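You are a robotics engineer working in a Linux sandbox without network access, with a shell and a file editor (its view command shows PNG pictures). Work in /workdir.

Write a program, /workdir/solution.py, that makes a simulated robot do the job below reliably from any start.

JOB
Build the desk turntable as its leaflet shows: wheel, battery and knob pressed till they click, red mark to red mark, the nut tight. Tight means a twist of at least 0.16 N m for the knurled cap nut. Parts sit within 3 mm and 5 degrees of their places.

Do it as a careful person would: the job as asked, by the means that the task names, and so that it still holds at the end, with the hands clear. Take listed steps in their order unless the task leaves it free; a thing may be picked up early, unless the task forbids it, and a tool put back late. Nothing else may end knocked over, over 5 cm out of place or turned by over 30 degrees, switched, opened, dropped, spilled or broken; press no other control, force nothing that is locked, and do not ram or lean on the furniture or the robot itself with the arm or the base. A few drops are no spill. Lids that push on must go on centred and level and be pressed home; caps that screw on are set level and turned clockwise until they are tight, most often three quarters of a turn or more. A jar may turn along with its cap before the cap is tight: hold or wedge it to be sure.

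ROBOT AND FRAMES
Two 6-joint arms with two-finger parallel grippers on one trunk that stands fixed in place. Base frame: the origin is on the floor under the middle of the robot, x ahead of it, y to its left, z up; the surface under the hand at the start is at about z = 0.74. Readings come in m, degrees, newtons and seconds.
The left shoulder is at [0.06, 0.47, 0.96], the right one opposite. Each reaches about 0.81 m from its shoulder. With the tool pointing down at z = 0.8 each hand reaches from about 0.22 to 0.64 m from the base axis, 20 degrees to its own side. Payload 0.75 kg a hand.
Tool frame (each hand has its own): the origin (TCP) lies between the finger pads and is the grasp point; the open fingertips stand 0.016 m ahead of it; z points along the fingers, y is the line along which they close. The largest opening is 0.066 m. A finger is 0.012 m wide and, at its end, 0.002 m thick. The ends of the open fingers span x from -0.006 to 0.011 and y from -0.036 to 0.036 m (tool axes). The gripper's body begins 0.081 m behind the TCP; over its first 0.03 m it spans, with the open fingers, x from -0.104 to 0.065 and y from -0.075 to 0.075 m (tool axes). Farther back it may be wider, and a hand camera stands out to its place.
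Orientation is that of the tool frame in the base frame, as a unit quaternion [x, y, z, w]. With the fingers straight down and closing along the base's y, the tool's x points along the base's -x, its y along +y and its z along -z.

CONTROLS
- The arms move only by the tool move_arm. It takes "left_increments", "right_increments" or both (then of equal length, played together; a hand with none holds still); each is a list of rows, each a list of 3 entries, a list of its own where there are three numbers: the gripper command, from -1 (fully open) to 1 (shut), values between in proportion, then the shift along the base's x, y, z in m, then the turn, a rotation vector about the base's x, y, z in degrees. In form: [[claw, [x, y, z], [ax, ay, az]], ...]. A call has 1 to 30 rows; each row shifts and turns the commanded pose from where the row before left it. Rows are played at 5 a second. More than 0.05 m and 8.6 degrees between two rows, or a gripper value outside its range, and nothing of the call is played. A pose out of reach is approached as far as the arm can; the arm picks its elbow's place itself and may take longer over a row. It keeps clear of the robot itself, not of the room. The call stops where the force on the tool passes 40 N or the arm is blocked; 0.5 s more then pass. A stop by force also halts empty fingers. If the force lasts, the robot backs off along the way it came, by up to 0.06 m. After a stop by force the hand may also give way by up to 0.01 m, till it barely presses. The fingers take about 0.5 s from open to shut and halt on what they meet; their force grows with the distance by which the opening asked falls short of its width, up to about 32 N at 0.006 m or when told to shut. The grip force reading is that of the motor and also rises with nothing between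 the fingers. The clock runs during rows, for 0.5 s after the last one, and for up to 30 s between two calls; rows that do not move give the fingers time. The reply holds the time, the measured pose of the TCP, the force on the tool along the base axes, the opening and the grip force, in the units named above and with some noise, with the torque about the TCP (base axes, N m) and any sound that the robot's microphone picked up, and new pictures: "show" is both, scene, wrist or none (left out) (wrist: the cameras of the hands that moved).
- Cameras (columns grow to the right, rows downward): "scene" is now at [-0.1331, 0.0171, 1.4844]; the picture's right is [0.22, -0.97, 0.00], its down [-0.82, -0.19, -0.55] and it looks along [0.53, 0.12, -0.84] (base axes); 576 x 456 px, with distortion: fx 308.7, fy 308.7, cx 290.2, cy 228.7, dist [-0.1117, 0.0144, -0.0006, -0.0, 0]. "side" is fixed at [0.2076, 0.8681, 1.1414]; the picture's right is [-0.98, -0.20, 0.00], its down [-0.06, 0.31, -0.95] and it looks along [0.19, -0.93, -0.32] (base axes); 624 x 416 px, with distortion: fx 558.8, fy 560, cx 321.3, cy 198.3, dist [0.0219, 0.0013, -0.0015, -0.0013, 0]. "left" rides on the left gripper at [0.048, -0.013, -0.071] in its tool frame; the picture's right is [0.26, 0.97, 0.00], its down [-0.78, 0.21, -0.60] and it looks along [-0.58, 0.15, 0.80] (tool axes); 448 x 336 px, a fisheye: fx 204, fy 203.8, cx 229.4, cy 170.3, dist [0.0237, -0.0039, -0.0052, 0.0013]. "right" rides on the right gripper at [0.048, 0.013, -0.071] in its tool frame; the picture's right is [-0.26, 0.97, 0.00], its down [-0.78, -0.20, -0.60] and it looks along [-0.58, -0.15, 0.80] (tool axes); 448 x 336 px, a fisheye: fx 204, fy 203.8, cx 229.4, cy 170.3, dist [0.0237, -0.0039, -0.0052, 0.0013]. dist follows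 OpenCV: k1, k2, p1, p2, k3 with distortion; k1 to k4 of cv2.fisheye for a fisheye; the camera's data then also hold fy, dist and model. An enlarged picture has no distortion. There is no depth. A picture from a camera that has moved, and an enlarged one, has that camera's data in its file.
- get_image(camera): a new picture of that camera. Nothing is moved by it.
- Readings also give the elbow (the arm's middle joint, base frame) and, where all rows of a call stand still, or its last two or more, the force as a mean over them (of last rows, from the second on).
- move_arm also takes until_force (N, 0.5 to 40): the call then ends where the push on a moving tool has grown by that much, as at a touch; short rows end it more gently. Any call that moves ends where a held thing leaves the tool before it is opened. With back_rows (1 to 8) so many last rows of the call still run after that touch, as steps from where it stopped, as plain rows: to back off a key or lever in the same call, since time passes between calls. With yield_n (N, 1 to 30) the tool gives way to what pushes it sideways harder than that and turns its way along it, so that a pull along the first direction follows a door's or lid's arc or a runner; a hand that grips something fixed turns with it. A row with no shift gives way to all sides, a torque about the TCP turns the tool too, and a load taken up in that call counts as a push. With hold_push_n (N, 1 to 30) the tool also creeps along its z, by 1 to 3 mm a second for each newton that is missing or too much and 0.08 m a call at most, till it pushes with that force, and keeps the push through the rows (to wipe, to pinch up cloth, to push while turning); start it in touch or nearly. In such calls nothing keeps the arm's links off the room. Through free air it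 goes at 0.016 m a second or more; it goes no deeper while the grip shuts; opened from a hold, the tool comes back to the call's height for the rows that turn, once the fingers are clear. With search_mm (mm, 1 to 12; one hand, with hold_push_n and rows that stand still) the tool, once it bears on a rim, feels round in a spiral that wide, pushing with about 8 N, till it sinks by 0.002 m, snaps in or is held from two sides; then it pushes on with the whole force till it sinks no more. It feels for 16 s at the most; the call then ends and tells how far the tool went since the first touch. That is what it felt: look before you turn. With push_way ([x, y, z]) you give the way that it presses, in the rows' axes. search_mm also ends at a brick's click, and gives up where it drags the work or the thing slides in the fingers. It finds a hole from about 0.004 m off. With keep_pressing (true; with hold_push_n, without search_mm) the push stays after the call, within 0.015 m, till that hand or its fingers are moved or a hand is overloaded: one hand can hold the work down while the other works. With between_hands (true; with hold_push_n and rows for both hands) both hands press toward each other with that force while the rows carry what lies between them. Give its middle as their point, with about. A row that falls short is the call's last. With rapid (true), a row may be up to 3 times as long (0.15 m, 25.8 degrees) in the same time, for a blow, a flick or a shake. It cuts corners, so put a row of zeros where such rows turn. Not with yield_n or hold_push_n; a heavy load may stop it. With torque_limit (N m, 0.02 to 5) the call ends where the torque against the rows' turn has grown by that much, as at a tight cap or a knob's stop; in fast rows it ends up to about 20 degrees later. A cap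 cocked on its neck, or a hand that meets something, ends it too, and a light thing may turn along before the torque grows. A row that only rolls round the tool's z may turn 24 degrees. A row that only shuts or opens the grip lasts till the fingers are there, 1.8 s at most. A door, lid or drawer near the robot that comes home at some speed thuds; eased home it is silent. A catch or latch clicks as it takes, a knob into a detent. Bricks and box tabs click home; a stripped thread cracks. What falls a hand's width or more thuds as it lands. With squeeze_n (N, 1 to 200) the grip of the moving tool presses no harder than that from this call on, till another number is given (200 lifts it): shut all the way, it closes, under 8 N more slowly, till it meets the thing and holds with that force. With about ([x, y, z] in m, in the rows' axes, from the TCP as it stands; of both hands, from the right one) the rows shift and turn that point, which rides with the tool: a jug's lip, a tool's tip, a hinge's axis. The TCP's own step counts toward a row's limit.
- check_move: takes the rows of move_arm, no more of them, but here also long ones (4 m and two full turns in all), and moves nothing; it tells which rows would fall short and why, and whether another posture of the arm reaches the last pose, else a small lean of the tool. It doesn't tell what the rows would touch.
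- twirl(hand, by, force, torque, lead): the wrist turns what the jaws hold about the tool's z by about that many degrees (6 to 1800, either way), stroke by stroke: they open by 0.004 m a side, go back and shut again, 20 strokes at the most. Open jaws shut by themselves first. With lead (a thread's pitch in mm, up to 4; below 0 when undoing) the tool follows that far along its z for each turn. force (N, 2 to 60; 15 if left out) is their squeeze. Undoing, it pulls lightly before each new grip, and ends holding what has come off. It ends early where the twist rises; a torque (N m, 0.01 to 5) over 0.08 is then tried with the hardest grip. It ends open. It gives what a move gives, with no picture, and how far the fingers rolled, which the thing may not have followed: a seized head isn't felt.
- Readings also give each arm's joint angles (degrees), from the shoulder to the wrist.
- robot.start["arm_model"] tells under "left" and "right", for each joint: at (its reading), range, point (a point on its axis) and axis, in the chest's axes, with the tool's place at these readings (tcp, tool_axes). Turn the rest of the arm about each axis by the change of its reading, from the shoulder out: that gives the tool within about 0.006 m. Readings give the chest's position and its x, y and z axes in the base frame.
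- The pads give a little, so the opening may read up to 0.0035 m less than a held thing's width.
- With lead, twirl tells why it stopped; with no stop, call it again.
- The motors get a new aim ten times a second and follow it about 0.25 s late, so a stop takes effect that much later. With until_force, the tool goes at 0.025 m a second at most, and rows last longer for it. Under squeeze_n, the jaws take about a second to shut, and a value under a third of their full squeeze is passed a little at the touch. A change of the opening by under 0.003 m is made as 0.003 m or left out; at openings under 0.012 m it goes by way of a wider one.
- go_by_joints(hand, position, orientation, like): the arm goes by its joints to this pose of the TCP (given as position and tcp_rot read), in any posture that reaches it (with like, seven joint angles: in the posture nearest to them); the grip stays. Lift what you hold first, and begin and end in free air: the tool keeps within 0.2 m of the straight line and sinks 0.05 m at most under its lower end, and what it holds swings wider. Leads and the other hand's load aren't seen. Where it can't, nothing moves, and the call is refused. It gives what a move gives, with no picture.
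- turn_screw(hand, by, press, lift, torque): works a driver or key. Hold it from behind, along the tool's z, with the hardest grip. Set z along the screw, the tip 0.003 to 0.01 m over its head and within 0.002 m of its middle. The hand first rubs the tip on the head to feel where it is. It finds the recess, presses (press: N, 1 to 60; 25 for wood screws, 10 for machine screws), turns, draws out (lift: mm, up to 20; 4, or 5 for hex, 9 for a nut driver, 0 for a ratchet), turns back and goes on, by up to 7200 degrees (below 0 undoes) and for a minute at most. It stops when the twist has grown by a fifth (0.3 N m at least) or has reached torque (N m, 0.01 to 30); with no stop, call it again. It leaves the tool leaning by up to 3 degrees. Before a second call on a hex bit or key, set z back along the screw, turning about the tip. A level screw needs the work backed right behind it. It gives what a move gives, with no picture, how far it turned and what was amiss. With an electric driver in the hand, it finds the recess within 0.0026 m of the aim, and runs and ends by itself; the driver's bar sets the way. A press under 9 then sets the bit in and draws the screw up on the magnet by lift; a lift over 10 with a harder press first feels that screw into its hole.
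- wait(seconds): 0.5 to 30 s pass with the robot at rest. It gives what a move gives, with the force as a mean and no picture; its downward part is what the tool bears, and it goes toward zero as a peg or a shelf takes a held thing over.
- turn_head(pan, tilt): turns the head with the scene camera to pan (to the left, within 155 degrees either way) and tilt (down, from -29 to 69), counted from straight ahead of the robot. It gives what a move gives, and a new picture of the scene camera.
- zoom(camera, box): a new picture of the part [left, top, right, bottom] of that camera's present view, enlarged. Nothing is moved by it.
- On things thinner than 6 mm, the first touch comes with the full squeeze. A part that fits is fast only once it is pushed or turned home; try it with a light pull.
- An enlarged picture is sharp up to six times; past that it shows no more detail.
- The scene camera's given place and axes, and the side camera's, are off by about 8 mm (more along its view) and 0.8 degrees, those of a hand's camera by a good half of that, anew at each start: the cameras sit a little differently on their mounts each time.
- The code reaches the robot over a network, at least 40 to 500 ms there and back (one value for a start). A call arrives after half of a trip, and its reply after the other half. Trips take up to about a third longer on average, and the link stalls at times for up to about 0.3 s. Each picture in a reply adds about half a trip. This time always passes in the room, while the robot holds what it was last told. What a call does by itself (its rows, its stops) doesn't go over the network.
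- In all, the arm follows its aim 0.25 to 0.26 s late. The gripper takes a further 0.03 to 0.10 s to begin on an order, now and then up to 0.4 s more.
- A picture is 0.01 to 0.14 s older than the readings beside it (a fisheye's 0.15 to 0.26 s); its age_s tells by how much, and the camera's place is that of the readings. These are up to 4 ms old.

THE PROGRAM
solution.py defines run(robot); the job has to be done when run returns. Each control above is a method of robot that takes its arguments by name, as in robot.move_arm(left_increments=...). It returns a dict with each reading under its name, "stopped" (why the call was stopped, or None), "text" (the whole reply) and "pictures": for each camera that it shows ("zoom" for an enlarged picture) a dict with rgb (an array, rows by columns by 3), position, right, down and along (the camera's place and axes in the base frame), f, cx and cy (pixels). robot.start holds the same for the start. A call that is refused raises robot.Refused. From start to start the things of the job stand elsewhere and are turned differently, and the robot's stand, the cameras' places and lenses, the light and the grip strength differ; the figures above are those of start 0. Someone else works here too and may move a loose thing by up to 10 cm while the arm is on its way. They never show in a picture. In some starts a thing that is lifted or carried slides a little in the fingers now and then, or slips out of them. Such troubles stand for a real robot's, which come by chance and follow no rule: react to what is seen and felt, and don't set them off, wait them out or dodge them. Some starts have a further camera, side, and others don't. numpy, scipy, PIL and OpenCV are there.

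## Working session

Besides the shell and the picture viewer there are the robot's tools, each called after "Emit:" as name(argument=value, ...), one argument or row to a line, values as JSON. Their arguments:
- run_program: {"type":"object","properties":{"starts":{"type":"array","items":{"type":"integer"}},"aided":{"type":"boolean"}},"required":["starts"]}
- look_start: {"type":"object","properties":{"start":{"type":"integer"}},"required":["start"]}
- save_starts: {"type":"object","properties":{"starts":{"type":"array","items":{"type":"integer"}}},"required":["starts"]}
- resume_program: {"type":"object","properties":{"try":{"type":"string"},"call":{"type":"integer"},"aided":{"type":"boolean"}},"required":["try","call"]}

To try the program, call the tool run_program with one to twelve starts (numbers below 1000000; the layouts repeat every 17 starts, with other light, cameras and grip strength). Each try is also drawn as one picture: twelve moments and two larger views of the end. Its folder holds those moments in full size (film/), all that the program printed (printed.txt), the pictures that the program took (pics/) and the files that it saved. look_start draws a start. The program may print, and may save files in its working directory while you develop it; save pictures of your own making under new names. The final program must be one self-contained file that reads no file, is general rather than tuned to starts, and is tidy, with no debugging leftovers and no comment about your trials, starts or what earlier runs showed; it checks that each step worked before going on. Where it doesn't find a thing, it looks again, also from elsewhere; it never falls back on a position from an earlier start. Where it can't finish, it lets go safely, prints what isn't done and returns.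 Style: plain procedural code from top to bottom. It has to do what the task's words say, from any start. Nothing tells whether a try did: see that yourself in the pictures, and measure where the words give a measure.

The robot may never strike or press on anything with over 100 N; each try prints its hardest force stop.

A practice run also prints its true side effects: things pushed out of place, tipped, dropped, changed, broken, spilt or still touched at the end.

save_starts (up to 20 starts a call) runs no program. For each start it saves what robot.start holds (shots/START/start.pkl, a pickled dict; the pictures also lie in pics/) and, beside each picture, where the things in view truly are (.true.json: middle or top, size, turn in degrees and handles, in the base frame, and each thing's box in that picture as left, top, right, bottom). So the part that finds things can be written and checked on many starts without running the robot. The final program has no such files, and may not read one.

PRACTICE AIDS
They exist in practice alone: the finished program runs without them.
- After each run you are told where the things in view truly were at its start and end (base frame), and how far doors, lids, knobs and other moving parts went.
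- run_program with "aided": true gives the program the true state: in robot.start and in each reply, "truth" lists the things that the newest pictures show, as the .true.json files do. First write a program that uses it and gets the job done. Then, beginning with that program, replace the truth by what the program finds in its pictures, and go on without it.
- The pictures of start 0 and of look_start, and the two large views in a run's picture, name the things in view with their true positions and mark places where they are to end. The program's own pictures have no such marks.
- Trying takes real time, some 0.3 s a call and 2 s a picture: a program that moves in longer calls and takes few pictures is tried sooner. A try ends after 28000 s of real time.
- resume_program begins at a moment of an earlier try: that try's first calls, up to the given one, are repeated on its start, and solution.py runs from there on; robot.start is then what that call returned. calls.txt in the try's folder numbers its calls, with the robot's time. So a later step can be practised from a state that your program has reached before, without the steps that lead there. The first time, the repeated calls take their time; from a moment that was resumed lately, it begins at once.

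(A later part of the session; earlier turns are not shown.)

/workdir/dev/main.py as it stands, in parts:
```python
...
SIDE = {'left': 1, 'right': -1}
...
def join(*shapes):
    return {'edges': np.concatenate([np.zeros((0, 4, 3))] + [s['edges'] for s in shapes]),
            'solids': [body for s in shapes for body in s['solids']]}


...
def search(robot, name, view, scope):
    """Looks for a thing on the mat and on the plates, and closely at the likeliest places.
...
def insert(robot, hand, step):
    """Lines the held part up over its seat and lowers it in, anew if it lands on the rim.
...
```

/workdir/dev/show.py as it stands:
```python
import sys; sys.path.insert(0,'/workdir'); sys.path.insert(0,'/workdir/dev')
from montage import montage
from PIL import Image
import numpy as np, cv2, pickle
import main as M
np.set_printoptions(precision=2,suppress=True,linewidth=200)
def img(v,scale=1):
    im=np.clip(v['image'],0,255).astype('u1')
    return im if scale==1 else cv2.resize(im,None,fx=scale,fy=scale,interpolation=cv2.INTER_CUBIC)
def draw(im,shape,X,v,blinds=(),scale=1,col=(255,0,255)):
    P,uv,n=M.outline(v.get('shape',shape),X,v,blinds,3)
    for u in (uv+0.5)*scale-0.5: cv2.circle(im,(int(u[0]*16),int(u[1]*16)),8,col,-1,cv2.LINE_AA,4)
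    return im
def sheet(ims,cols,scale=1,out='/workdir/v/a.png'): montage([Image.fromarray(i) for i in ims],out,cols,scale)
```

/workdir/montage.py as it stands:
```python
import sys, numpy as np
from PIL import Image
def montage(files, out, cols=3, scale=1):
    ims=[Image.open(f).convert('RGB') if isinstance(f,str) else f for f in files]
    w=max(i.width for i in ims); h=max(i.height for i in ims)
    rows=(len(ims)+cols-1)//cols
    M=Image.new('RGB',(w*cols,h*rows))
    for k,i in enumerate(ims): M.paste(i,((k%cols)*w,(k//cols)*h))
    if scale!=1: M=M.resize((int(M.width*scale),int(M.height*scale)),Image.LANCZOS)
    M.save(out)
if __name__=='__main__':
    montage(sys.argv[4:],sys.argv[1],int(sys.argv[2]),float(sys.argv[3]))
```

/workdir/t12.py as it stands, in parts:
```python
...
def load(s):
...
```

```bash
cd /workdir && W=130 ./lg 015_start12 470 520 'nut|roll|<<|check|survey|base' | grep -v '^[0-9]* grip_nut' | head -30; for s in 1 4 9; do echo -- $s; ./lg 015_start$s 0 999 'roll [63]' | grep -B1 -A7 -m1 'T-0.[12]\|roll 6' | sed 's/= roll//; s/-> \.//' | cut -d' ' -f1,2,3,5- | tr '\n' '|' | cut -c1-600; echo; done; echo ---13; ./lg 015_start13 215 300 'plan|survey|advance|inspect|<<|stand' | head -8 | cut -c1-190; echo --6;  ./lg 015_start6 0 999 'survey|^[0-9]* advance|inspect|<<|check|^[0-9]* pull|put_aside' | cut -c1-100 | grep -v 'missing \[\]' | sed -n 12,60p
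```

```text
470 = roll 6 4 -> . q-130.1 T0.19 w26.6 z73.2
471 = roll 6 4 -> . q-124.4 T0.2 w26.4 z73.7
472 = roll 6 4 -> . q-117.8 T0.09 w26.2 z74.4
473 = twist_nut -> False 
475 << move_arm stopped in row 3 (right hand): the held thing the tool; the commanded pose is now the measured one stopped in row 
475 = roll 277.47 12 -> . q-94.9 T0.01 w0.0 z96.2
477 = roll -65.07 23 -> . q-160.2 T-0.02 w41.0 z104.3
482 = grip_nut -> False 
484 = roll 1.08 23 -> . q-160.1 T-0.01 w40.5 z86.0
485 = grip_nut -> False 
492 = survey missing ['nut']
495 = survey missing ['nut']
497 << move_arm None hand out of reach, approached as far as the arm can: row 1 (row 1: the arm would meet the robot's body; short
501 = plan nut <346.3,33.8,810.4 t0.2 y-61> 
501 = plan nut <346.3,33.8,810.4 t0.2 y-61> . 
503 = survey missing []
503 = plan nut <346.3,33.8,810.4 t0.2 y-61> 
503 = plan nut <346.3,33.8,810.4 t0.2 y-61> . 
506 = survey missing []
506 = plan nut <346.3,33.8,810.4 t0.2 y-61> 
506 = plan nut <346.3,33.8,810.4 t0.2 y-61> . 
509 = survey missing []
509 = plan nut <346.3,33.8,810.4 t0.2 y-61> 
509 = plan nut <346.3,33.8,810.4 t0.2 y-61> . 
511 = survey missing []
511 = plan nut <346.3,33.8,810.4 t0.2 y-61> 
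511 = plan nut <346.3,33.8,810.4 t0.2 y-61> . 
514 = survey missing []
514 = plan nut <346.3,33.8,810.4 t0.2 y-61> 
514 = plan nut <346.3,33.8,810.4 t0.2 y-61> . 
-- 1

-- 4

-- 9

---13
215 = advance 
219 = survey missing []
219 = plan roller 2 <325.8,-24.0,769.0 t89.8 y-149> -> {hand=left width=24 pick=<614.6,228.8,762.0 t10.7 y-111> put=<327.7,-18.2,778.5 t45.2 y72> place=None cost=3.54} 
219 advance roller 2 2
219 = plan roller 2 <325.8,-24.0,769.0 t89.8 y-149> None -> {hand=left width=24 pick=<614.6,228.8,762.0 t10.7 y-111> put=<327.7,-18.2,778.5 t45.2 y72> place=None cost=3.5
221 = inspect roller 2 [[0.48, 0.7]] <615.5,226.6,747.5 t41.9 y-120>
221 = plan roller 2 <325.8,-24.0,769.0 t89.8 y-149> None -> {hand=left width=25.40 pick=<614.0,229.1,758.4 t2.8 y-68> put=<296.3,171.6,762.5 t3.2 y-158> place=<294.0,170.
223 = inspect roller 2 [[0.71, 0.81]] <616.1,226.5,746.6 t41.9 y-120>
--6
206 = inspect roller 3 [[0.7, 0.99, 0.77]] <455.2,243.3,750.0 t41.9 y16>
212 = inspect roller 3 [[0.72, 0.89, 0.72]] <454.4,242.3,750.0 t42.2 y17>
220 << move_arm None hand out of reach, approached as far as the arm can: row 5 (row 5: the arm woul
223 << move_arm None hand out of reach, approached as far as the arm can: row 5 (row 5: the arm woul
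224 << move_arm None hand out of reach, approached as far as the arm can: row 4 (row 4: the arm woul
229 << move_arm None hand out of reach, approached as far as the arm can: row 19 (row 19: the arm wo
249 << move_arm None hand out of reach, approached as far as the arm can: row 21 (row 21: the arm wo
366 = survey missing ['roller 3']
366 put_aside left
371 = put_aside 
377 << move_arm None hand out of reach, approached as far as the arm can: row 18 (row 18: the arm wo
378 = inspect roller 3 [[0.95, 0.88]] <286.9,-98.6,750.6 t42.3 y22>
379 << move_arm None hand out of reach, approached as far as the arm can: row 3 (row 3: the arm woul
380 << move_arm None hand out of reach, approached as far as the arm can: row 3 (row 3: the arm woul
382 << move_arm None hand out of reach, approached as far as the arm can: row 6 (row 6: the arm woul
393 << move_arm None hand out of reach, approached as far as the arm can: row 18 (row 18: the arm wo
394 = inspect roller 3 [[0.95, 0.85]] <286.9,-98.5,750.6 t42.1 y22>
395 << move_arm None hand out of reach, approached as far as the arm can: row 3 (row 3: the arm woul
396 << move_arm None hand out of reach, approached as far as the arm can: row 3 (row 3: the arm woul
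398 << move_arm None hand out of reach, approached as far as the arm can: row 6 (row 6: the arm woul
409 << move_arm None hand out of reach, approached as far as the arm can: row 18 (row 18: the arm wo
410 = inspect roller 3 [[0.93, 0.84]] <287.0,-98.4,750.4 t42.1 y22>
411 << move_arm None hand out of reach, approached as far as the arm can: row 3 (row 3: the arm woul
412 << move_arm None hand out of reach, approached as far as the arm can: row 4 (row 4: the arm woul
414 << move_arm None hand out of reach, approached as far as the arm can: row 6 (row 6: the arm woul
425 << move_arm None hand out of reach, approached as far as the arm can: row 18 (row 18: the arm wo
426 = inspect roller 3 [[0.94, 0.83]] <287.0,-98.9,750.1 t42.1 y22>
427 << move_arm None hand out of reach, approached as far as the arm can: row 3 (row 3: the arm woul
428 << move_arm None hand out of reach, approached as far as the arm can: row 3 (row 3: the arm woul
430 << move_arm None hand out of reach, approached as far as the arm can: row 6 (row 6: the arm woul
441 << move_arm None hand out of reach, approached as far as the arm can: row 18 (row 18: the arm wo
442 = inspect roller 3 [[0.95, 0.86]] <286.6,-98.3,750.2 t42.1 y22>
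443 << move_arm None hand out of reach, approached as far as the arm can: row 3 (row 3: the arm woul
444 << move_arm None hand out of reach, approached as far as the arm can: row 3 (row 3: the arm woul
446 << move_arm None hand out of reach, approached as far as the arm can: row 7 (row 7: the arm woul
457 << move_arm None hand out of reach, approached as far as the arm can: row 18 (row 18: the arm wo
458 = inspect roller 3 [[0.95, 0.87]] <286.2,-98.3,749.9 t42.2 y22>
459 << move_arm None hand out of reach, approached as far as the arm can: row 3 (row 3: the arm woul
460 << move_arm None hand out of reach, approached as far as the arm can: row 4 (row 4: the arm woul
462 << move_arm None hand out of reach, approached as far as the arm can: row 6 (row 6: the arm woul
473 << move_arm None hand out of reach, approached as far as the arm can: row 18 (row 18: the arm wo
474 = inspect roller 3 [[0.95, 0.86]] <286.7,-98.9,750.0 t42.0 y22>
475 << move_arm None hand out of reach, approached as far as the arm can: row 3 (row 3: the arm woul
476 << move_arm None hand out of reach, approached as far as the arm can: row 4 (row 4: the arm woul
478 << move_arm None hand out of reach, approached as far as the arm can: row 6 (row 6: the arm woul
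489 << move_arm None hand out of reach, approached as far as the arm can: row 18 (row 18: the arm wo
490 = inspect roller 3 [[0.95, 0.85]] <286.6,-98.9,750.2 t42.0 y22>
491 << move_arm None hand out of reach, approached as far as the arm can: row 3 (row 3: the arm woul
492 << move_arm None hand out of reach, approached as far as the arm can: row 3 (row 3: the arm woul
```

```bash
cd /workdir && cat > lg <<'E'
#!/bin/bash
# lg RUN [from] [to] [regex]: compact log
grep -v "joints allow\|CHECKPOINT\|= search" /workdir/runs/$1/log.txt | awk -v a=${2:-0} -v b=${3:-99999} '{n=substr($0,2,4)+0; if(n>=a&&n<=b) print}' | sed -E 's/^\[ *([0-9]+) +([0-9]+)\.[0-9]\] */\1 /; s/ -> (True|None)//; s/ +/ /g; s/(glide|settle|travel|press) (left|right) <[^>]*>/\1/; s/ (left|right) / /; s/(move_arm None )?hand out of reach, approached as far as the arm can://; s/(plan [a-z]+( [0-9])?) <[^>]*>/\1/; s/ = / /; s/the commanded pose is now.*//' | grep -E "${4:-.}" | cut -c1-${W:-170}
E
for s in 1 4 9; do echo -- $s; ./lg 015_start$s 0 999 'roll 6 |torque grew' | sed 's/roll 6 4 -> \. q[-0-9.]*//' | cut -c1-28 | tr '\n' '|'; echo; done; grep -h "would" runs/015*/log.txt | sed -E 's/.*as the arm can: //; s/[0-9]+/N/g' | cut -c1-200 | sort | uniq -c | sort -rn | head -5; W=230 ./lg 015_start6 200 232 'plan|<<|travel|settle' | head -12; W=200 ./lg 015_start13 219 228 'plan'
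```

```text
-- 1
367 << move_arm stopped in r|375  T0.28 w26.6 z72.4|376  T0.28 w26.6 z72.3|
-- 4
461 << move_arm stopped in r|470  T0.28 w27.1 z71.9|471  T0.29 w27.1 z71.9|
-- 9
448 << move_arm stopped in r|457  T0.28 w26.9 z71.8|458  T0.31 w26.9 z71.8|
     61 row N (row N: the arm would meet the robot's body; short by N.N m and N.N degrees)
200 plan roller 3 None -> {hand=left width=24 pick=<451.5,244.5,761.3 t10.7 y6> put=<314.4,15.9,778.7 t45.2 y64> place=None cost=5.76} 
202 travel err[-1.2 1.1 -0.7 0.1 0. -0.2] F[ 2.1 -0.6 3.1]
203 plan roller 3 None -> {hand=left width=24 pick=<453.1,243.0,760.8 t17.2 y-164> put=<315.1,17.4,777.4 t30.2 y-116> place=None cost=3.57} 
205 travel err[-1.9 0.2 -1.1 0.1 0.2 -0.2] F[ 0.2 -1.4 1.7]
210 plan roller 3 -> {hand=left width=25.40 pick=<454.8,244.1,761.2 t16.9 y145> put=<303.8,5.2,775.2 t44.8 y34> place=None cost=17.21} 
210 plan roller 3 None -> {hand=left width=25.40 pick=<454.8,244.1,761.2 t16.9 y145> put=<303.8,5.2,775.2 t44.8 y34> place=None cost=17.21} 
211 travel err[-2.1 0.2 -1.2 0.1 0.2 0.1] F[ 0.5 -0.2 2. ]
215 settle err[-0.3 1. -0.3 0.3 -0.1 0.2] F[ 2.8 -1. 0.1]
216 settle err[ 0.3 0.4 -0.5 0.1 -0.2 0.2] F[-2.8 2. 2.3]
220 <<  row 5 (row 5: the arm would meet the robot's body; short by 0.011 m and 0.0 degrees)
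220 travel err[-1.5 0.2 31.1 -0.2 0.7 -0.1] F[ 0.4 -2.7 4.7]
223 <<  row 5 (row 5: the arm would meet the robot's body; short by 0.008 m and 0.0 degrees)
219 plan roller 2 -> {hand=left width=24 pick=<614.6,228.8,762.0 t10.7 y-111> put=<327.7,-18.2,778.5 t45.2 y72> place=None cost=3.54} 
219 plan roller 2 None -> {hand=left width=24 pick=<614.6,228.8,762.0 t10.7 y-111> put=<327.7,-18.2,778.5 t45.2 y72> place=None cost=3.54} 
221 plan roller 2 None -> {hand=left width=25.40 pick=<614.0,229.1,758.4 t2.8 y-68> put=<296.3,171.6,762.5 t3.2 y-158> place=<294.0,170.0,751.6 t43.0 y150> cost=23.05} 
223 plan roller 2 None 
227 plan roller 2 
227 plan roller 2 . 
```

```bash
cd /workdir && cat > t17.py <<'E'
import sys,re,glob; sys.path.insert(0,'/workdir/dev')
from show import *
for run in sorted(glob.glob('/workdir/runs/015_*')):
    o=[]
    for l in open(run+'/log.txt'):
        m=re.search(r'= inspect (\w+) (\w+)( \d)? -> True .*<([-\d.]+),([-\d.]+),([-\d.]+) t([\d.]+)',l)
        if m:
            h,k=m[1],m[2]; x,y,z,t=map(float,m.groups()[3:])
            nom=740 if k not in('roller','battery') else (751 if t>45 else 740) if k=='battery' else 764 if z>758 else 752 if t>80 else 751.6
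            o.append((round(np.hypot(x-60,y-470*M.SIDE[h])),h[0]+k[:3],round(z-nom,1)))
    print(run[-3:],' '.join(f'{a}{b}:{c}' for a,b,c in sorted(set(o))[:22]))
st=pickle.load(open('/workdir/runs/015_start1/cp/0405.pkl','rb')); print(st[1]['knob'])
E
python3 t17.py
```

```text
rt1 274lnut:-1.1 322lwhe:-1.0 360lrol:-1.0 375lmot:-1.7 378rgua:-1.3 413lbea:-1.2 421rbat:-0.4 441lrol:-1.3 474lrol:-0.9 480lrol:-0.9 498rgua:-1.5 503rpla:-0.6 620lbas:-0.1
t12 297rmot:0.4 359lbea:-1.9 414rpla:-1.5 419lrol:-1.4 424lrol:-1.0 435rgua:-1.7 446rnut:-0.6 503rmot:-1.2 523rwhe:-1.1 537lrol:-1.4 547rmot:8.4 548rmot:7.3 613rwhe:-1.0 677lbas:-1.5
t13 419lrol:-1.0 457lrol:-2.0 474rmot:-1.2 566rwhe:-1.1 586lrol:-3.4 586lrol:-2.3 606lrol:-4.1 607lrol:-5.0 620lnut:-0.6 670rbat:-1.1 694lbas:-2.3
rt4 331rgua:-2.3 353lrol:-1.2 384lbea:-0.4 408lwhe:-1.2 411lnut:-1.4 428rnut:-0.6 441lrol:-1.3 441rmot:-2.7 524lrol:-1.0 528lwhe:-1.2 554rmot:-2.3 563rpla:-2.2 577rgua:-2.6 622lrol:-5.3 627lnut:1.4 683lbas:-1.4
rt6 369lrol:-0.3 389lrol:-1.0 435rrol:-1.8 435rrol:-1.7 435rrol:-1.6 435rrol:-1.5 435rrol:-1.4 435rrol:-1.3 435rrol:-1.2 435rrol:-1.1 435rrol:-1.0 455lrol:-2.1 455lrol:-1.6 456lrol:-1.6 456lrol:-1.0 457rgua:-2.0 484lwhe:-1.1 527lnut:-0.3 594lbea:-1.6 661lbas:-1.3
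rt9 276rnut:-1.1 312lwhe:-1.6 313lwhe:-1.7 346rbat:-0.2 347rbat:-1.6 372lbea:-0.9 372rbat:-0.4 424lrol:-1.0 442rgua:-2.2 477rpla:-2.4 511lrol:-0.5 525rnut:-0.4 558lrol:-0.8 565rrol:-0.1 566rwhe:-0.4 609rgua:-3.1 644lbas:-0.4 652rmot:-2.3
[[  -1.      0.01    0.01  268.65]
 [   0.01    1.     -0.   -172.56]
 [  -0.01   -0.     -1.    759.84]
 [   0.      0.      0.      1.  ]]
```

```bash
cd /workdir && ls && cat build.sh && wc -l src/*
```

```text
build.sh
dev
lg
mo
montage.py
pics
rp.py
runs
shots
solution.py
src
start0
t1.py
t10.py
t11.py
t12.py
t13.py
t14.py
t15.py
t16.py
t17.py
t2.py
t3.py
t4.py
t5.py
t6.py
t7.py
t8.py
t9.py
v
#!/bin/sh
cd /workdir; cat src/[1-9]*.py > dev/main.py; python3 -m py_compile dev/main.py
  178 src/1_geometry.py
  118 src/2_things.py
  180 src/3_arms.py
  165 src/4_seeing.py
  289 src/5_finding.py
  194 src/6_planning.py
   72 src/7_calibrate.py
  378 src/8_handling.py
   77 src/9_run.py
 1651 total
```

```bash
cd /workdir && cat src/1_geometry.py src/2_things.py src/3_arms.py
```

```text
"""Builds the desk turntable.

Every part is found by fitting its outline to the pictures. The base is pulled into easy reach,
and the parts are fitted in the leaflet's order, each one checked before the next.
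Lengths are in mm, angles in degrees, forces in N; a pose is a 4 x 4 matrix.
"""
import cv2
import numpy as np
from numpy.linalg import inv, norm
from scipy.optimize import least_squares
from scipy.spatial import ConvexHull
from scipy.spatial.transform import Rotation

TABLE = 740.0
SIDE = {'left': 1, 'right': -1}
UP = np.array([0.0, 0.0, 1.0])

ARMS = {}    # for each hand: its readings, its command, its calibration and what it holds
THINGS = {}  # the pose of each thing that lies on the table
WORLD = {}   # the work area, the head camera's data, and the part that went into each finished step


# ---------------------------------------------------------------- geometry

def unit(v):
    return v / (norm(v, axis=-1, keepdims=True) + 1e-12)


def shift(p):
    T = np.eye(4)
    T[:3, 3] = p
    return T


def turn(axis, angle):
    """A turn about axis 0, 1 or 2."""
    T = np.eye(4)
    i, j = (axis + 1) % 3, (axis + 2) % 3
    T[i, i] = T[j, j] = np.cos(np.radians(angle))
    T[j, i] = np.sin(np.radians(angle))
    T[i, j] = -T[j, i]
    return T


def pose(R, p):
    T = shift(p)
    T[:3, :3] = R
    return T


def apply(T, points):
    return np.asarray(points, float) @ T[:3, :3].T + T[:3, 3]


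def raised(T, height):
    return shift(UP * height) @ T


def twisted(T, step, about):
    """T shifted by step[:3] and turned by step[3:] about a point."""
    R = Rotation.from_rotvec(step[3:], degrees=True).as_matrix()
    return pose(R, about + step[:3] - R @ about) @ T


def offset(T, start, about=None):
    """The step by which twisted() takes start to T."""
    about = start[:3, 3] if about is None else about
    D = T @ inv(start)
    return np.r_[apply(D, about) - about, Rotation.from_matrix(D[:3, :3]).as_rotvec(degrees=True)]


def angle_between(a, b):
    return np.degrees(np.arccos(np.clip(unit(a) @ unit(b), -1, 1)))


def heading(v):
    return np.degrees(np.arctan2(v[1], v[0]))


def on_table(x, y, yaw=0):
    return shift([x, y, TABLE]) @ turn(2, yaw)


# ---------------------------------------------------------------- shapes
# A shape has edges (two ends and the normals of the two faces) and convex solids.

def circle(r, z, x=0, y=0, n=32):
    a = np.arange(n) * 2 * np.pi / n
    r = r / np.cos(np.pi / n) ** 0.67
    return np.c_[x + r * np.cos(a), y + r * np.sin(a), np.full(n, z)]


def rectangle(width, length, z, x=0, y=0, r=0, n=6):
    corners = [(1, 1), (-1, 1), (-1, -1), (1, -1)]
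    return np.array([[x + sx * (width / 2 - r) + r * np.cos(a), y + sy * (length / 2 - r) + r * np.sin(a), z]
                     for k, (sx, sy) in enumerate(corners)
                     for a in (k + np.linspace(0, 1, n if r else 1)) * np.pi / 2])


def solid(points):
    """The convex hull of the points, without edges."""
    points = np.array(points, float)
    planes = np.unique(ConvexHull(points).equations.round(4), axis=0)
    middle = (points.min(0) + points.max(0)) / 2
    body = planes[:, :3], -planes[:, 3], middle, norm(points - middle, axis=1).max()
    return {'edges': np.zeros((0, 4, 3)), 'solids': [body]}


def loft(*rings):
    """The convex body through rings of equally many points."""
    v = np.array(rings, float)
    w = np.roll(v, -1, 1)
    side = unit(np.cross(w[1:] - v[:-1], v[1:] - w[:-1]))
    cap = np.tile(UP, (1, v.shape[1], 1))
    face = np.concatenate([-cap, side, cap])
    edges = np.concatenate([np.stack([v, w, face[:-1], face[1:]], 2).reshape(-1, 4, 3),
                            np.stack([v[:-1], v[1:], side, np.roll(side, 1, 1)], 2).reshape(-1, 4, 3)])
    return {'edges': edges, 'solids': solid(v.reshape(-1, 3))['solids']}


def lathe(*profile, x=0, y=0, n=32):
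    return loft(*[circle(r, z, x, y, n) for r, z in profile])


def block(width, length, bottom, top, x=0, y=0, r=0):
    return loft(rectangle(width, length, bottom, x, y, r), rectangle(width, length, top, x, y, r))


def mark(ring, normal=UP, closed=True):
    """A line drawn on a face."""
    v = np.array(ring, float)
    n = np.tile(unit(np.array(normal, float)), (len(v), 1))
    edges = np.stack([v, np.roll(v, -1, 0), n, 0 * n], 1)
    return {'edges': edges if closed else edges[:-1], 'solids': []}


def moved(shape, T):
    R = T[:3, :3]
    edges = shape['edges'] @ R.T
    edges[:, :2] += T[:3, 3]
    return {'edges': edges,
            'solids': [(n @ R.T, d + n @ R.T @ T[:3, 3], apply(T, c), r) for n, d, c, r in shape['solids']]}


def join(*shapes):
    return {'edges': np.concatenate([np.zeros((0, 4, 3))] + [s['edges'] for s in shapes]),
            'solids': [body for s in shapes for body in s['solids']]}


def inside(points, solids, grow):
    """Which of the points lie in one of the solids, grown by a margin."""
    result = np.zeros(len(points), bool)
    for normals, distances, _, _ in solids:
        result |= (points @ normals.T < distances + grow).all(1)
    return result


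def hidden(points, eye, solids, grow):
    """Which of the points have one of the solids, grown by a margin, between them and the eye."""
    result = np.zeros(len(points), bool)
    if not solids or not len(points):
        return result
    ray = eye - points
    way = unit(ray)
    to_solid = np.array([body[2] for body in solids])[:, None] - points
    along = np.maximum((to_solid * way).sum(2), 0)
    reach = np.array([body[3] for body in solids])[:, None] + 1.5 * max(grow, 0)
    near = (to_solid ** 2).sum(2) - along ** 2 < reach ** 2
    for i in np.nonzero(near.any(1))[0]:
        normals, distances = solids[i][:2]
        k = np.nonzero(near[i] & ~result)[0]
        rate = ray[k] @ normals.T
        t = (distances + grow - points[k] @ normals.T) / np.where(np.abs(rate) < 1e-9, 1e-9, rate)
        enters = np.where(rate <= -1e-9, t, 0).max(1, initial=0)
        result[k] = enters < np.where(rate > -1e-9, t, 1).min(1, initial=1)
    return result


# ---------------------------------------------------------------- the kit
# Each part's own frame has z up as it is fitted and its origin under its middle;
# a roller's has z along the axle and its origin in the middle.

SPINDLE = np.array([-45.0, 0.0, 0.0])
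FORKS = [shift(SPINDLE) @ turn(2, a) @ shift([50, 0, 0]) for a in (180, 60, -60)]


def fork_shape(floor):
    pieces = []
    for x in (-9.3, 9.3):
        pieces.append(block(5, 15.7, floor, floor + 11.7, x))
        pieces += [loft(rectangle(5, 5.5, floor + 11.7, x, side * 5.1), rectangle(5, 2.9, floor + 21, x, side * 6.6))
                   for side in (-1, 1)]
    return join(*pieces)


def pin_shape(x, y, top):
    return lathe((2.9, 14), (2.9, top - 0.8), (2.1, top), x=x, y=y, n=16)


SHAPES = {
    'base': join(
        block(250, 150, 0, 14, r=12.2),
        lathe((5, 14), (5, 70.3), (4.3, 71), x=-45, n=20), lathe((4, 71), (4, 79.8), (2.8, 81), x=-45, n=20),
        mark(rectangle(28.6, 28.6, 14.01, 40.3)), mark(rectangle(22.6, 50.5, 14.01, 100, 25)),
        mark(rectangle(22, 6.3, 14.1, 100, 56.6)),
        pin_shape(50, 33, 28), pin_shape(50, -33, 28), pin_shape(100, -48, 26),
        *[moved(fork_shape(14), T) for T in FORKS]),
    'holder': join(
        block(60, 180, 0, 12, r=6),
        *[moved(fork_shape(11), shift([0, y, 0]) @ turn(2, 90)) for y in (-60, 0, 60)]),
    'roller': join(
        lathe((10.5, -6), (12, -4.5), (12, 4.5), (10.5, 6)), lathe((3, -12.7), (3, 12.7), n=16)),
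    'motor': join(
        loft(rectangle(26, 26, 0, r=2), rectangle(28, 28, 1, r=3), rectangle(28, 28, 6.5, r=3)),
        block(27.9, 27.9, 6.5, 23.5, r=3),
        loft(rectangle(28, 28, 23.5, r=3), rectangle(28, 28, 29.4, r=3), rectangle(26.8, 26.8, 30, r=2.4)),
        lathe((2.45, 30), (2.45, 39.4), (1.85, 40), n=16)),
    'bearing': join(
        lathe((13, 0), (13, 26.5), (12.5, 27)), mark(circle(6.2, 27.01)), mark(circle(6.2, -0.01), -UP)),
    'wheel': join(
        lathe((13.5, 0), (15, 1.5), (15, 12.5), (13.5, 14)), mark(circle(9, 14.01))),
    'platter': join(
        lathe((70, 0), (70, 8), n=48), lathe((18, 8), (18, 30)), mark(circle(5.4, 30.01))),
    'nut': lathe((14, 0), (14, 14.5), (12.5, 16)),
    'guard': join(
        block(36, 82, 41.5, 44, r=8), block(12, 40, 44, 56, r=3.2), block(3, 64, 0, 41.5, x=16.3),
        lathe((8, 0), (8, 41.5), y=33, n=20), lathe((8, 0), (8, 41.5), y=-33, n=20)),
    'knob': lathe((11, 0), (11, 18.5), (9.5, 20)),
    'battery': join(
        loft(rectangle(20, 48, 0, r=0.3, n=2), rectangle(22, 50, 1, r=1, n=2),
             rectangle(22, 50, 29, r=1, n=2), rectangle(20, 48, 30, r=0.3, n=2)),
        mark(rectangle(19, 8.2, 30.05, y=19))),
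}

MIDDLES = {kind: (shape['edges'][:, 0].min(0) + shape['edges'][:, 0].max(0)) / 2 for kind, shape in SHAPES.items()}
SIZES = {kind: norm(shape['edges'][:, 0] - MIDDLES[kind], axis=1).max() for kind, shape in SHAPES.items()}

NAMES = ['base', 'platter', 'holder', 'guard', 'battery', 'wheel', 'knob', 'bearing', 'motor',
         'roller 1', 'roller 2', 'roller 3', 'nut']

# Colour against the mat (logarithms of red / green, blue / green and brightness), and its spread.
TONES = {
    'base': ((0.09, -0.02, -0.3), (0.04, 0.04, 0.25)),
    'holder': ((0.09, -0.02, -0.3), (0.04, 0.04, 0.25)),
    'platter': ((0.12, -0.04, -1.25), (0.15, 0.15, 0.45)),
    'guard': ((0.3, -1.35, -0.45), (0.15, 0.45, 0.45)),
    'battery': ((-0.55, 0.5, -0.5), (0.35, 0.2, 0.5)),
    'wheel': ((1.0, -0.6, -0.6), (0.4, 0.45, 0.5)),
    'knob': ((-0.6, -0.53, -0.55), (0.25, 0.15, 0.5)),
    'bearing': ((0.25, -1.4, -0.75), (0.12, 0.5, 0.45)),
    'motor': ((0.05, 0.0, -1.4), (0.2, 0.2, 0.5)),
    'roller': ((0.13, -0.14, 0.15), (0.05, 0.05, 0.25)),
    'nut': ((0.095, -0.05, -0.02), (0.035, 0.04, 0.3)),
}

# The ways a thing may lie, the usual ones first, and the turn after which it looks the same again (0: round).
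UPRIGHT, ON_SIDE, UPSIDE_DOWN = np.eye(4), turn(1, 90), turn(1, 180)
RESTS = {
    'base': [(UPRIGHT, 360)],
    'holder': [(UPRIGHT, 180)],
    'platter': [(UPRIGHT, 0)],
    'guard': [(UPRIGHT, 360)],
    'battery': [(ON_SIDE, 180), (UPRIGHT, 180), (turn(0, 90), 180)],
    'wheel': [(UPRIGHT, 0), (UPSIDE_DOWN, 0), (ON_SIDE, 360)],
    'knob': [(UPRIGHT, 0), (UPSIDE_DOWN, 0), (ON_SIDE, 360)],
    'bearing': [(UPRIGHT, 0), (ON_SIDE, 180)],
    'motor': [(UPRIGHT, 90), (ON_SIDE, 360)],
    'roller': [(ON_SIDE, 180), (turn(1, 43), 360), (UPRIGHT, 0)],
    'nut': [(UPRIGHT, 0), (UPSIDE_DOWN, 0), (ON_SIDE, 360)],
}

# The leaflet's steps: the part and its seat in the base's frame.
STEPS = [('roller', T @ shift([0, 0, 29.5]) @ turn(1, 90)) for T in FORKS] + [
    ('motor', shift([40.3, 0, 7.5])),
    ('bearing', shift(SPINDLE + 14.3 * UP)),
    ('wheel', shift([40.3, 0, 38.5])),
    ('platter', shift(SPINDLE + 41.3 * UP)),
    ('nut', shift(SPINDLE + 71.5 * UP)),
    ('guard', shift([50, 0, 14])),
    ('knob', shift([100, -48, 14])),
    ('battery', shift([100, 25, 6])),
]

# One finger in the tool's frame, the hand being shut: its outline in the hand's camera, and its body.
FINGER = join(
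    mark([[-16.66, 3.91, -25], [-2.5, 0.07, 16], [7.76, 0.15, 17.4], [14.3, 16.3, -16.5]], (0.6, 0, -0.8), closed=False),
    solid([[-2.5, 0, 16], [7.8, 0, 17.4], [7.8, 1, 17.4], [-2.5, 1, 16],
           [-20, 5, -35], [22, 5, -35], [-14, 25, -35], [18, 25, -35]]),
    solid([[-20, 5, -33], [21, 5, -29], [-14, 25, -33], [19, 24, -27], [26, 5, -36], [26, 24, -35], [28, 5, -45],
           [28, 26, -45], [-24, 6, -45], [-24, 26, -45], [22, 7, -81], [22, 26, -81], [-20, 7, -81], [-20, 26, -81]]))


def fingers_shape(opening):
    return join(*[moved(FINGER, pose(np.diag([1, side, 1]), [0, side * opening / 2, 0])) for side in (1, -1)])


# ---------------------------------------------------------------- arms
# Joints: waist, shoulder, elbow, forearm roll, wrist pitch, tool roll.

UPPER_ARM, ELBOW_BEND = np.hypot(60, 300), heading([300, 60])
FOREARM, HAND = 300.0, 199.7
WIDEST = 66.0
CRUISE = 165.0                                       # the height over the table at which the hands travel
STIFFNESS = np.array([43, 265, 227, 78, 37, 10.4])   # N m / rad
PARKED = np.array([-5.0, -20, 115, 0, 85, 0])
FLANGE = shift([0.6, 0, 0])                          # the fingers' frame in that of the readings


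def shoulder(hand):
    return np.array([60.0, 470.0 * SIDE[hand], 960.0])


def chain(hand, q):
    """The tool's pose, and the place and the axis of each joint."""
    s = -SIDE[hand]
    waist = shift(shoulder(hand)) @ turn(2, s * q[0])
    elbow = waist @ turn(1, q[1]) @ shift([60, 0, 300]) @ turn(1, q[2] - 90)
    wrist = elbow @ shift([FOREARM, 0, 0]) @ turn(0, s * q[3])
    tool = wrist @ turn(1, q[4]) @ turn(0, s * q[5]) @ shift([HAND, 0, 0]) @ turn(1, 90)
    places = np.array([T[:3, 3] for T in (waist, waist, elbow, wrist, wrist, wrist)])
    axes = np.array([s * UP, waist[:3, 1], waist[:3, 1], s * wrist[:3, 0], wrist[:3, 1], s * tool[:3, 2]])
    return tool, places, axes


def forward(hand, q):
    return chain(hand, q)[0]


def inverse(hand, T, longest=UPPER_ARM + FOREARM - 0.01):
    """The joint angles that give a tool pose, or a stack of poses; out of reach, those of the stretched arm."""
    s = -SIDE[hand]
    x, y, z = (T[..., :3, 3] - HAND * T[..., :3, 2] - shoulder(hand)).T
    span = np.clip(np.sqrt(x * x + y * y + z * z), 50, longest)
    lean = np.arccos((UPPER_ARM ** 2 + span ** 2 - FOREARM ** 2) / (2 * UPPER_ARM * span))
    bend = np.arccos((span ** 2 - UPPER_ARM ** 2 - FOREARM ** 2) / (2 * UPPER_ARM * FOREARM))
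    waist, upper = np.arctan2(y, x), np.arctan2(np.hypot(x, y), z) - lean
    forearm = Rotation.from_euler('ZY', np.stack([waist, upper + bend - np.pi / 2], -1))
    W = (forearm.inv().as_matrix() @ T[..., :3, :3]).T
    q = [s * waist, upper, bend, s * np.arctan2(W[2, 1], -W[2, 2]), np.arccos(np.clip(W[2, 0], -1, 1)),
         s * np.arctan2(W[1, 0], -W[0, 0])]
    return np.degrees(q).T + [0, -ELBOW_BEND, ELBOW_BEND, 0, 0, 0]


def joints_for(hand, T):
    """The joint readings at which the fingers truly have the pose T."""
    return inverse(hand, T @ inv(FLANGE), 600) - ARMS[hand]['zero']


def reading_error(hand):
    """What takes the pose that is read to the true one, in the arm's present posture."""
    arm = ARMS[hand]
    return forward(hand, arm['joints'] + arm['zero']) @ inv(forward(hand, arm['joints']))


def tool_pose(hand):
    return reading_error(hand) @ ARMS[hand]['read'] @ FLANGE


def note(reply):
    """Takes over the readings of a reply, and counts the clicks heard."""
    WORLD['clicks'] += any(sound in str(reply.get('heard')) for sound in ('snap', 'click'))
    for hand, arm in ARMS.items():
        R = Rotation.from_quat(reply[hand + '_tcp_rot']).as_matrix()
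        arm['read'] = pose(R, 1000 * np.array(reply[hand + '_position']))
        arm['joints'] = inverse(hand, arm['read'])
        arm['opening'] = 1000 * reply[hand + '_gripper_width']
    return reply


def command_for(hand, q, way, push=(0, 0, 0)):
    """The pose to ask for so that the joints, moving the given way, come to rest at q and push with a force."""
    tool, places, axes = chain(hand, q)
    reach = norm((places[3] - places[0])[:2]) / 1000
    sag = np.array([0.1, 0.05 - 2.95 * reach, -0.12, 0, -0.2, 0.14])
    friction = np.array([0.11, 0.38 + 1.5 * reach, 0.43, 0.15, 0.25, 0.15])
    torque = np.cross(axes, tool[:3, 3] - places) @ push / 1000
    return forward(hand, q + sag + friction * way + np.degrees(torque / STIFFNESS) + ARMS[hand]['trim'])


def play(robot, hand, commands, still=2):
    """Sends the hand through the commanded poses. Tells whether it was not stopped on the way."""
    arm = ARMS[hand]
    rows = []
    for command in commands:
        step = offset(command, arm['command'])
        count = int(max(norm(step[:3]) / 48, norm(step[3:]) / 8.4)) + 1
        rows += [[arm['claw'], (step[:3] / count / 1000).tolist(), (step[3:] / count).tolist()]] * count
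        arm['command'] = command
    rows += [[arm['claw'], [0, 0, 0], [0, 0, 0]]] * still
    for first in range(0, len(rows), 30):
        if note(robot.move_arm(**{hand + '_increments': rows[first:first + 30]}))['stopped']:
            arm['command'] = arm['read']
            return False
    return True


def line(hand, start, end, pace):
    """The joint readings along a straight line, pace mm apart."""
    step = offset(end, start)
    count = int(max(norm(step[:3]) / pace, norm(step[3:]) / 6)) + 1
    return [joints_for(hand, twisted(start, step * k / count, start[:3, 3])) for k in range(1, count + 1)]


def follow(robot, hand, path, push=(0, 0, 0), still=2):
    """Moves the joints along a path, first taking up their friction."""
    path = np.array([ARMS[hand]['joints'], *path])
    ahead = np.arange(len(path))
    ways = np.clip((path[np.minimum(ahead + 2, len(path) - 1)] - path[np.maximum(ahead - 2, 0)]) / 0.15, -1, 1)
    return play(robot, hand, [command_for(hand, q, way, push) for q, way in zip(path, ways)], still)


def glide(robot, hand, target, pace=12, push=(0, 0, 0), still=2):
    return follow(robot, hand, line(hand, tool_pose(hand), target, pace), push, still)


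def settle(robot, hand, target, within=0.7, tries=4):
    """Brings the fingers to the target through free air, learning what the arm lacks of its command."""
    arm = ARMS[hand]
    for _ in range(tries):
        error = offset(tool_pose(hand), target)
        if norm(error[:2]) < within and abs(error[2]) < 1.5 * within and norm(error[3:]) < 1.5:
            return
        glide(robot, hand, target)
        arm['trim'] = np.clip(arm['trim'] + 0.5 * (joints_for(hand, target) - arm['joints']), -2, 2)


def aloft(T):
    return raised(T, max(TABLE + CRUISE - T[2, 3], 0))


def travel(robot, hand, target):
    """Goes straight up, over everything on the table, and straight down to the target."""
    here = tool_pose(hand)
    start, end = joints_for(hand, aloft(here)), joints_for(hand, aloft(target))
    count = int(np.max(np.abs(end - start) / [4, 5, 6, 7, 7, 7])) + 2
    over = [joints_for(hand, aloft(forward(hand, q + ARMS[hand]['zero']) @ FLANGE)) for q in np.linspace(start, end, count)]
    return follow(robot, hand, line(hand, here, aloft(here), 30) + over + line(hand, aloft(target), target, 25), still=3)


def claw_for(opening):
    return 1 - 2 * min(opening, WIDEST) / WIDEST


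def set_jaws(robot, hand, opening, rows=3):
    ARMS[hand]['claw'] = claw_for(opening)
    return play(robot, hand, [], rows)


def roll(robot, hand, angle, pace, **limits):
    """Rolls the tool clockwise about its own axis, and rests. Returns the reply."""
    arm = ARMS[hand]
    count = int(abs(angle) / pace) + 1
    rows = [[arm['claw'], [0, 0, 0], (arm['command'][:3, 2] * angle / count).tolist()]] * count
    rows += [[arm['claw'], [0, 0, 0], [0, 0, 0]]] * 2
    reply = note(robot.move_arm(**{hand + '_increments': rows}, **limits))
    arm['command'] = arm['read'] if reply['stopped'] else arm['command'] @ turn(2, angle)
    return reply


def jump(robot, hand, q):
    """Goes by the joints, high in free air; afterwards the command is known exactly."""
    T = forward(hand, q)
    try:
        note(robot.go_by_joints(hand=hand, position=(T[:3, 3] / 1000).tolist(), like=np.insert(q, 2, 0).tolist(),
                                orientation=Rotation.from_matrix(T[:3, :3]).as_quat().tolist()))
        ARMS[hand].update(command=T, trim=np.zeros(6))
    except robot.Refused:
        travel(robot, hand, T)


def park(robot, hand):
    """Takes the hand out of the head camera's way."""
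    if np.abs(ARMS[hand]['joints'] - PARKED).max() > 5:
        glide(robot, hand, aloft(tool_pose(hand)), pace=25, still=0)
        jump(robot, hand, PARKED)
```

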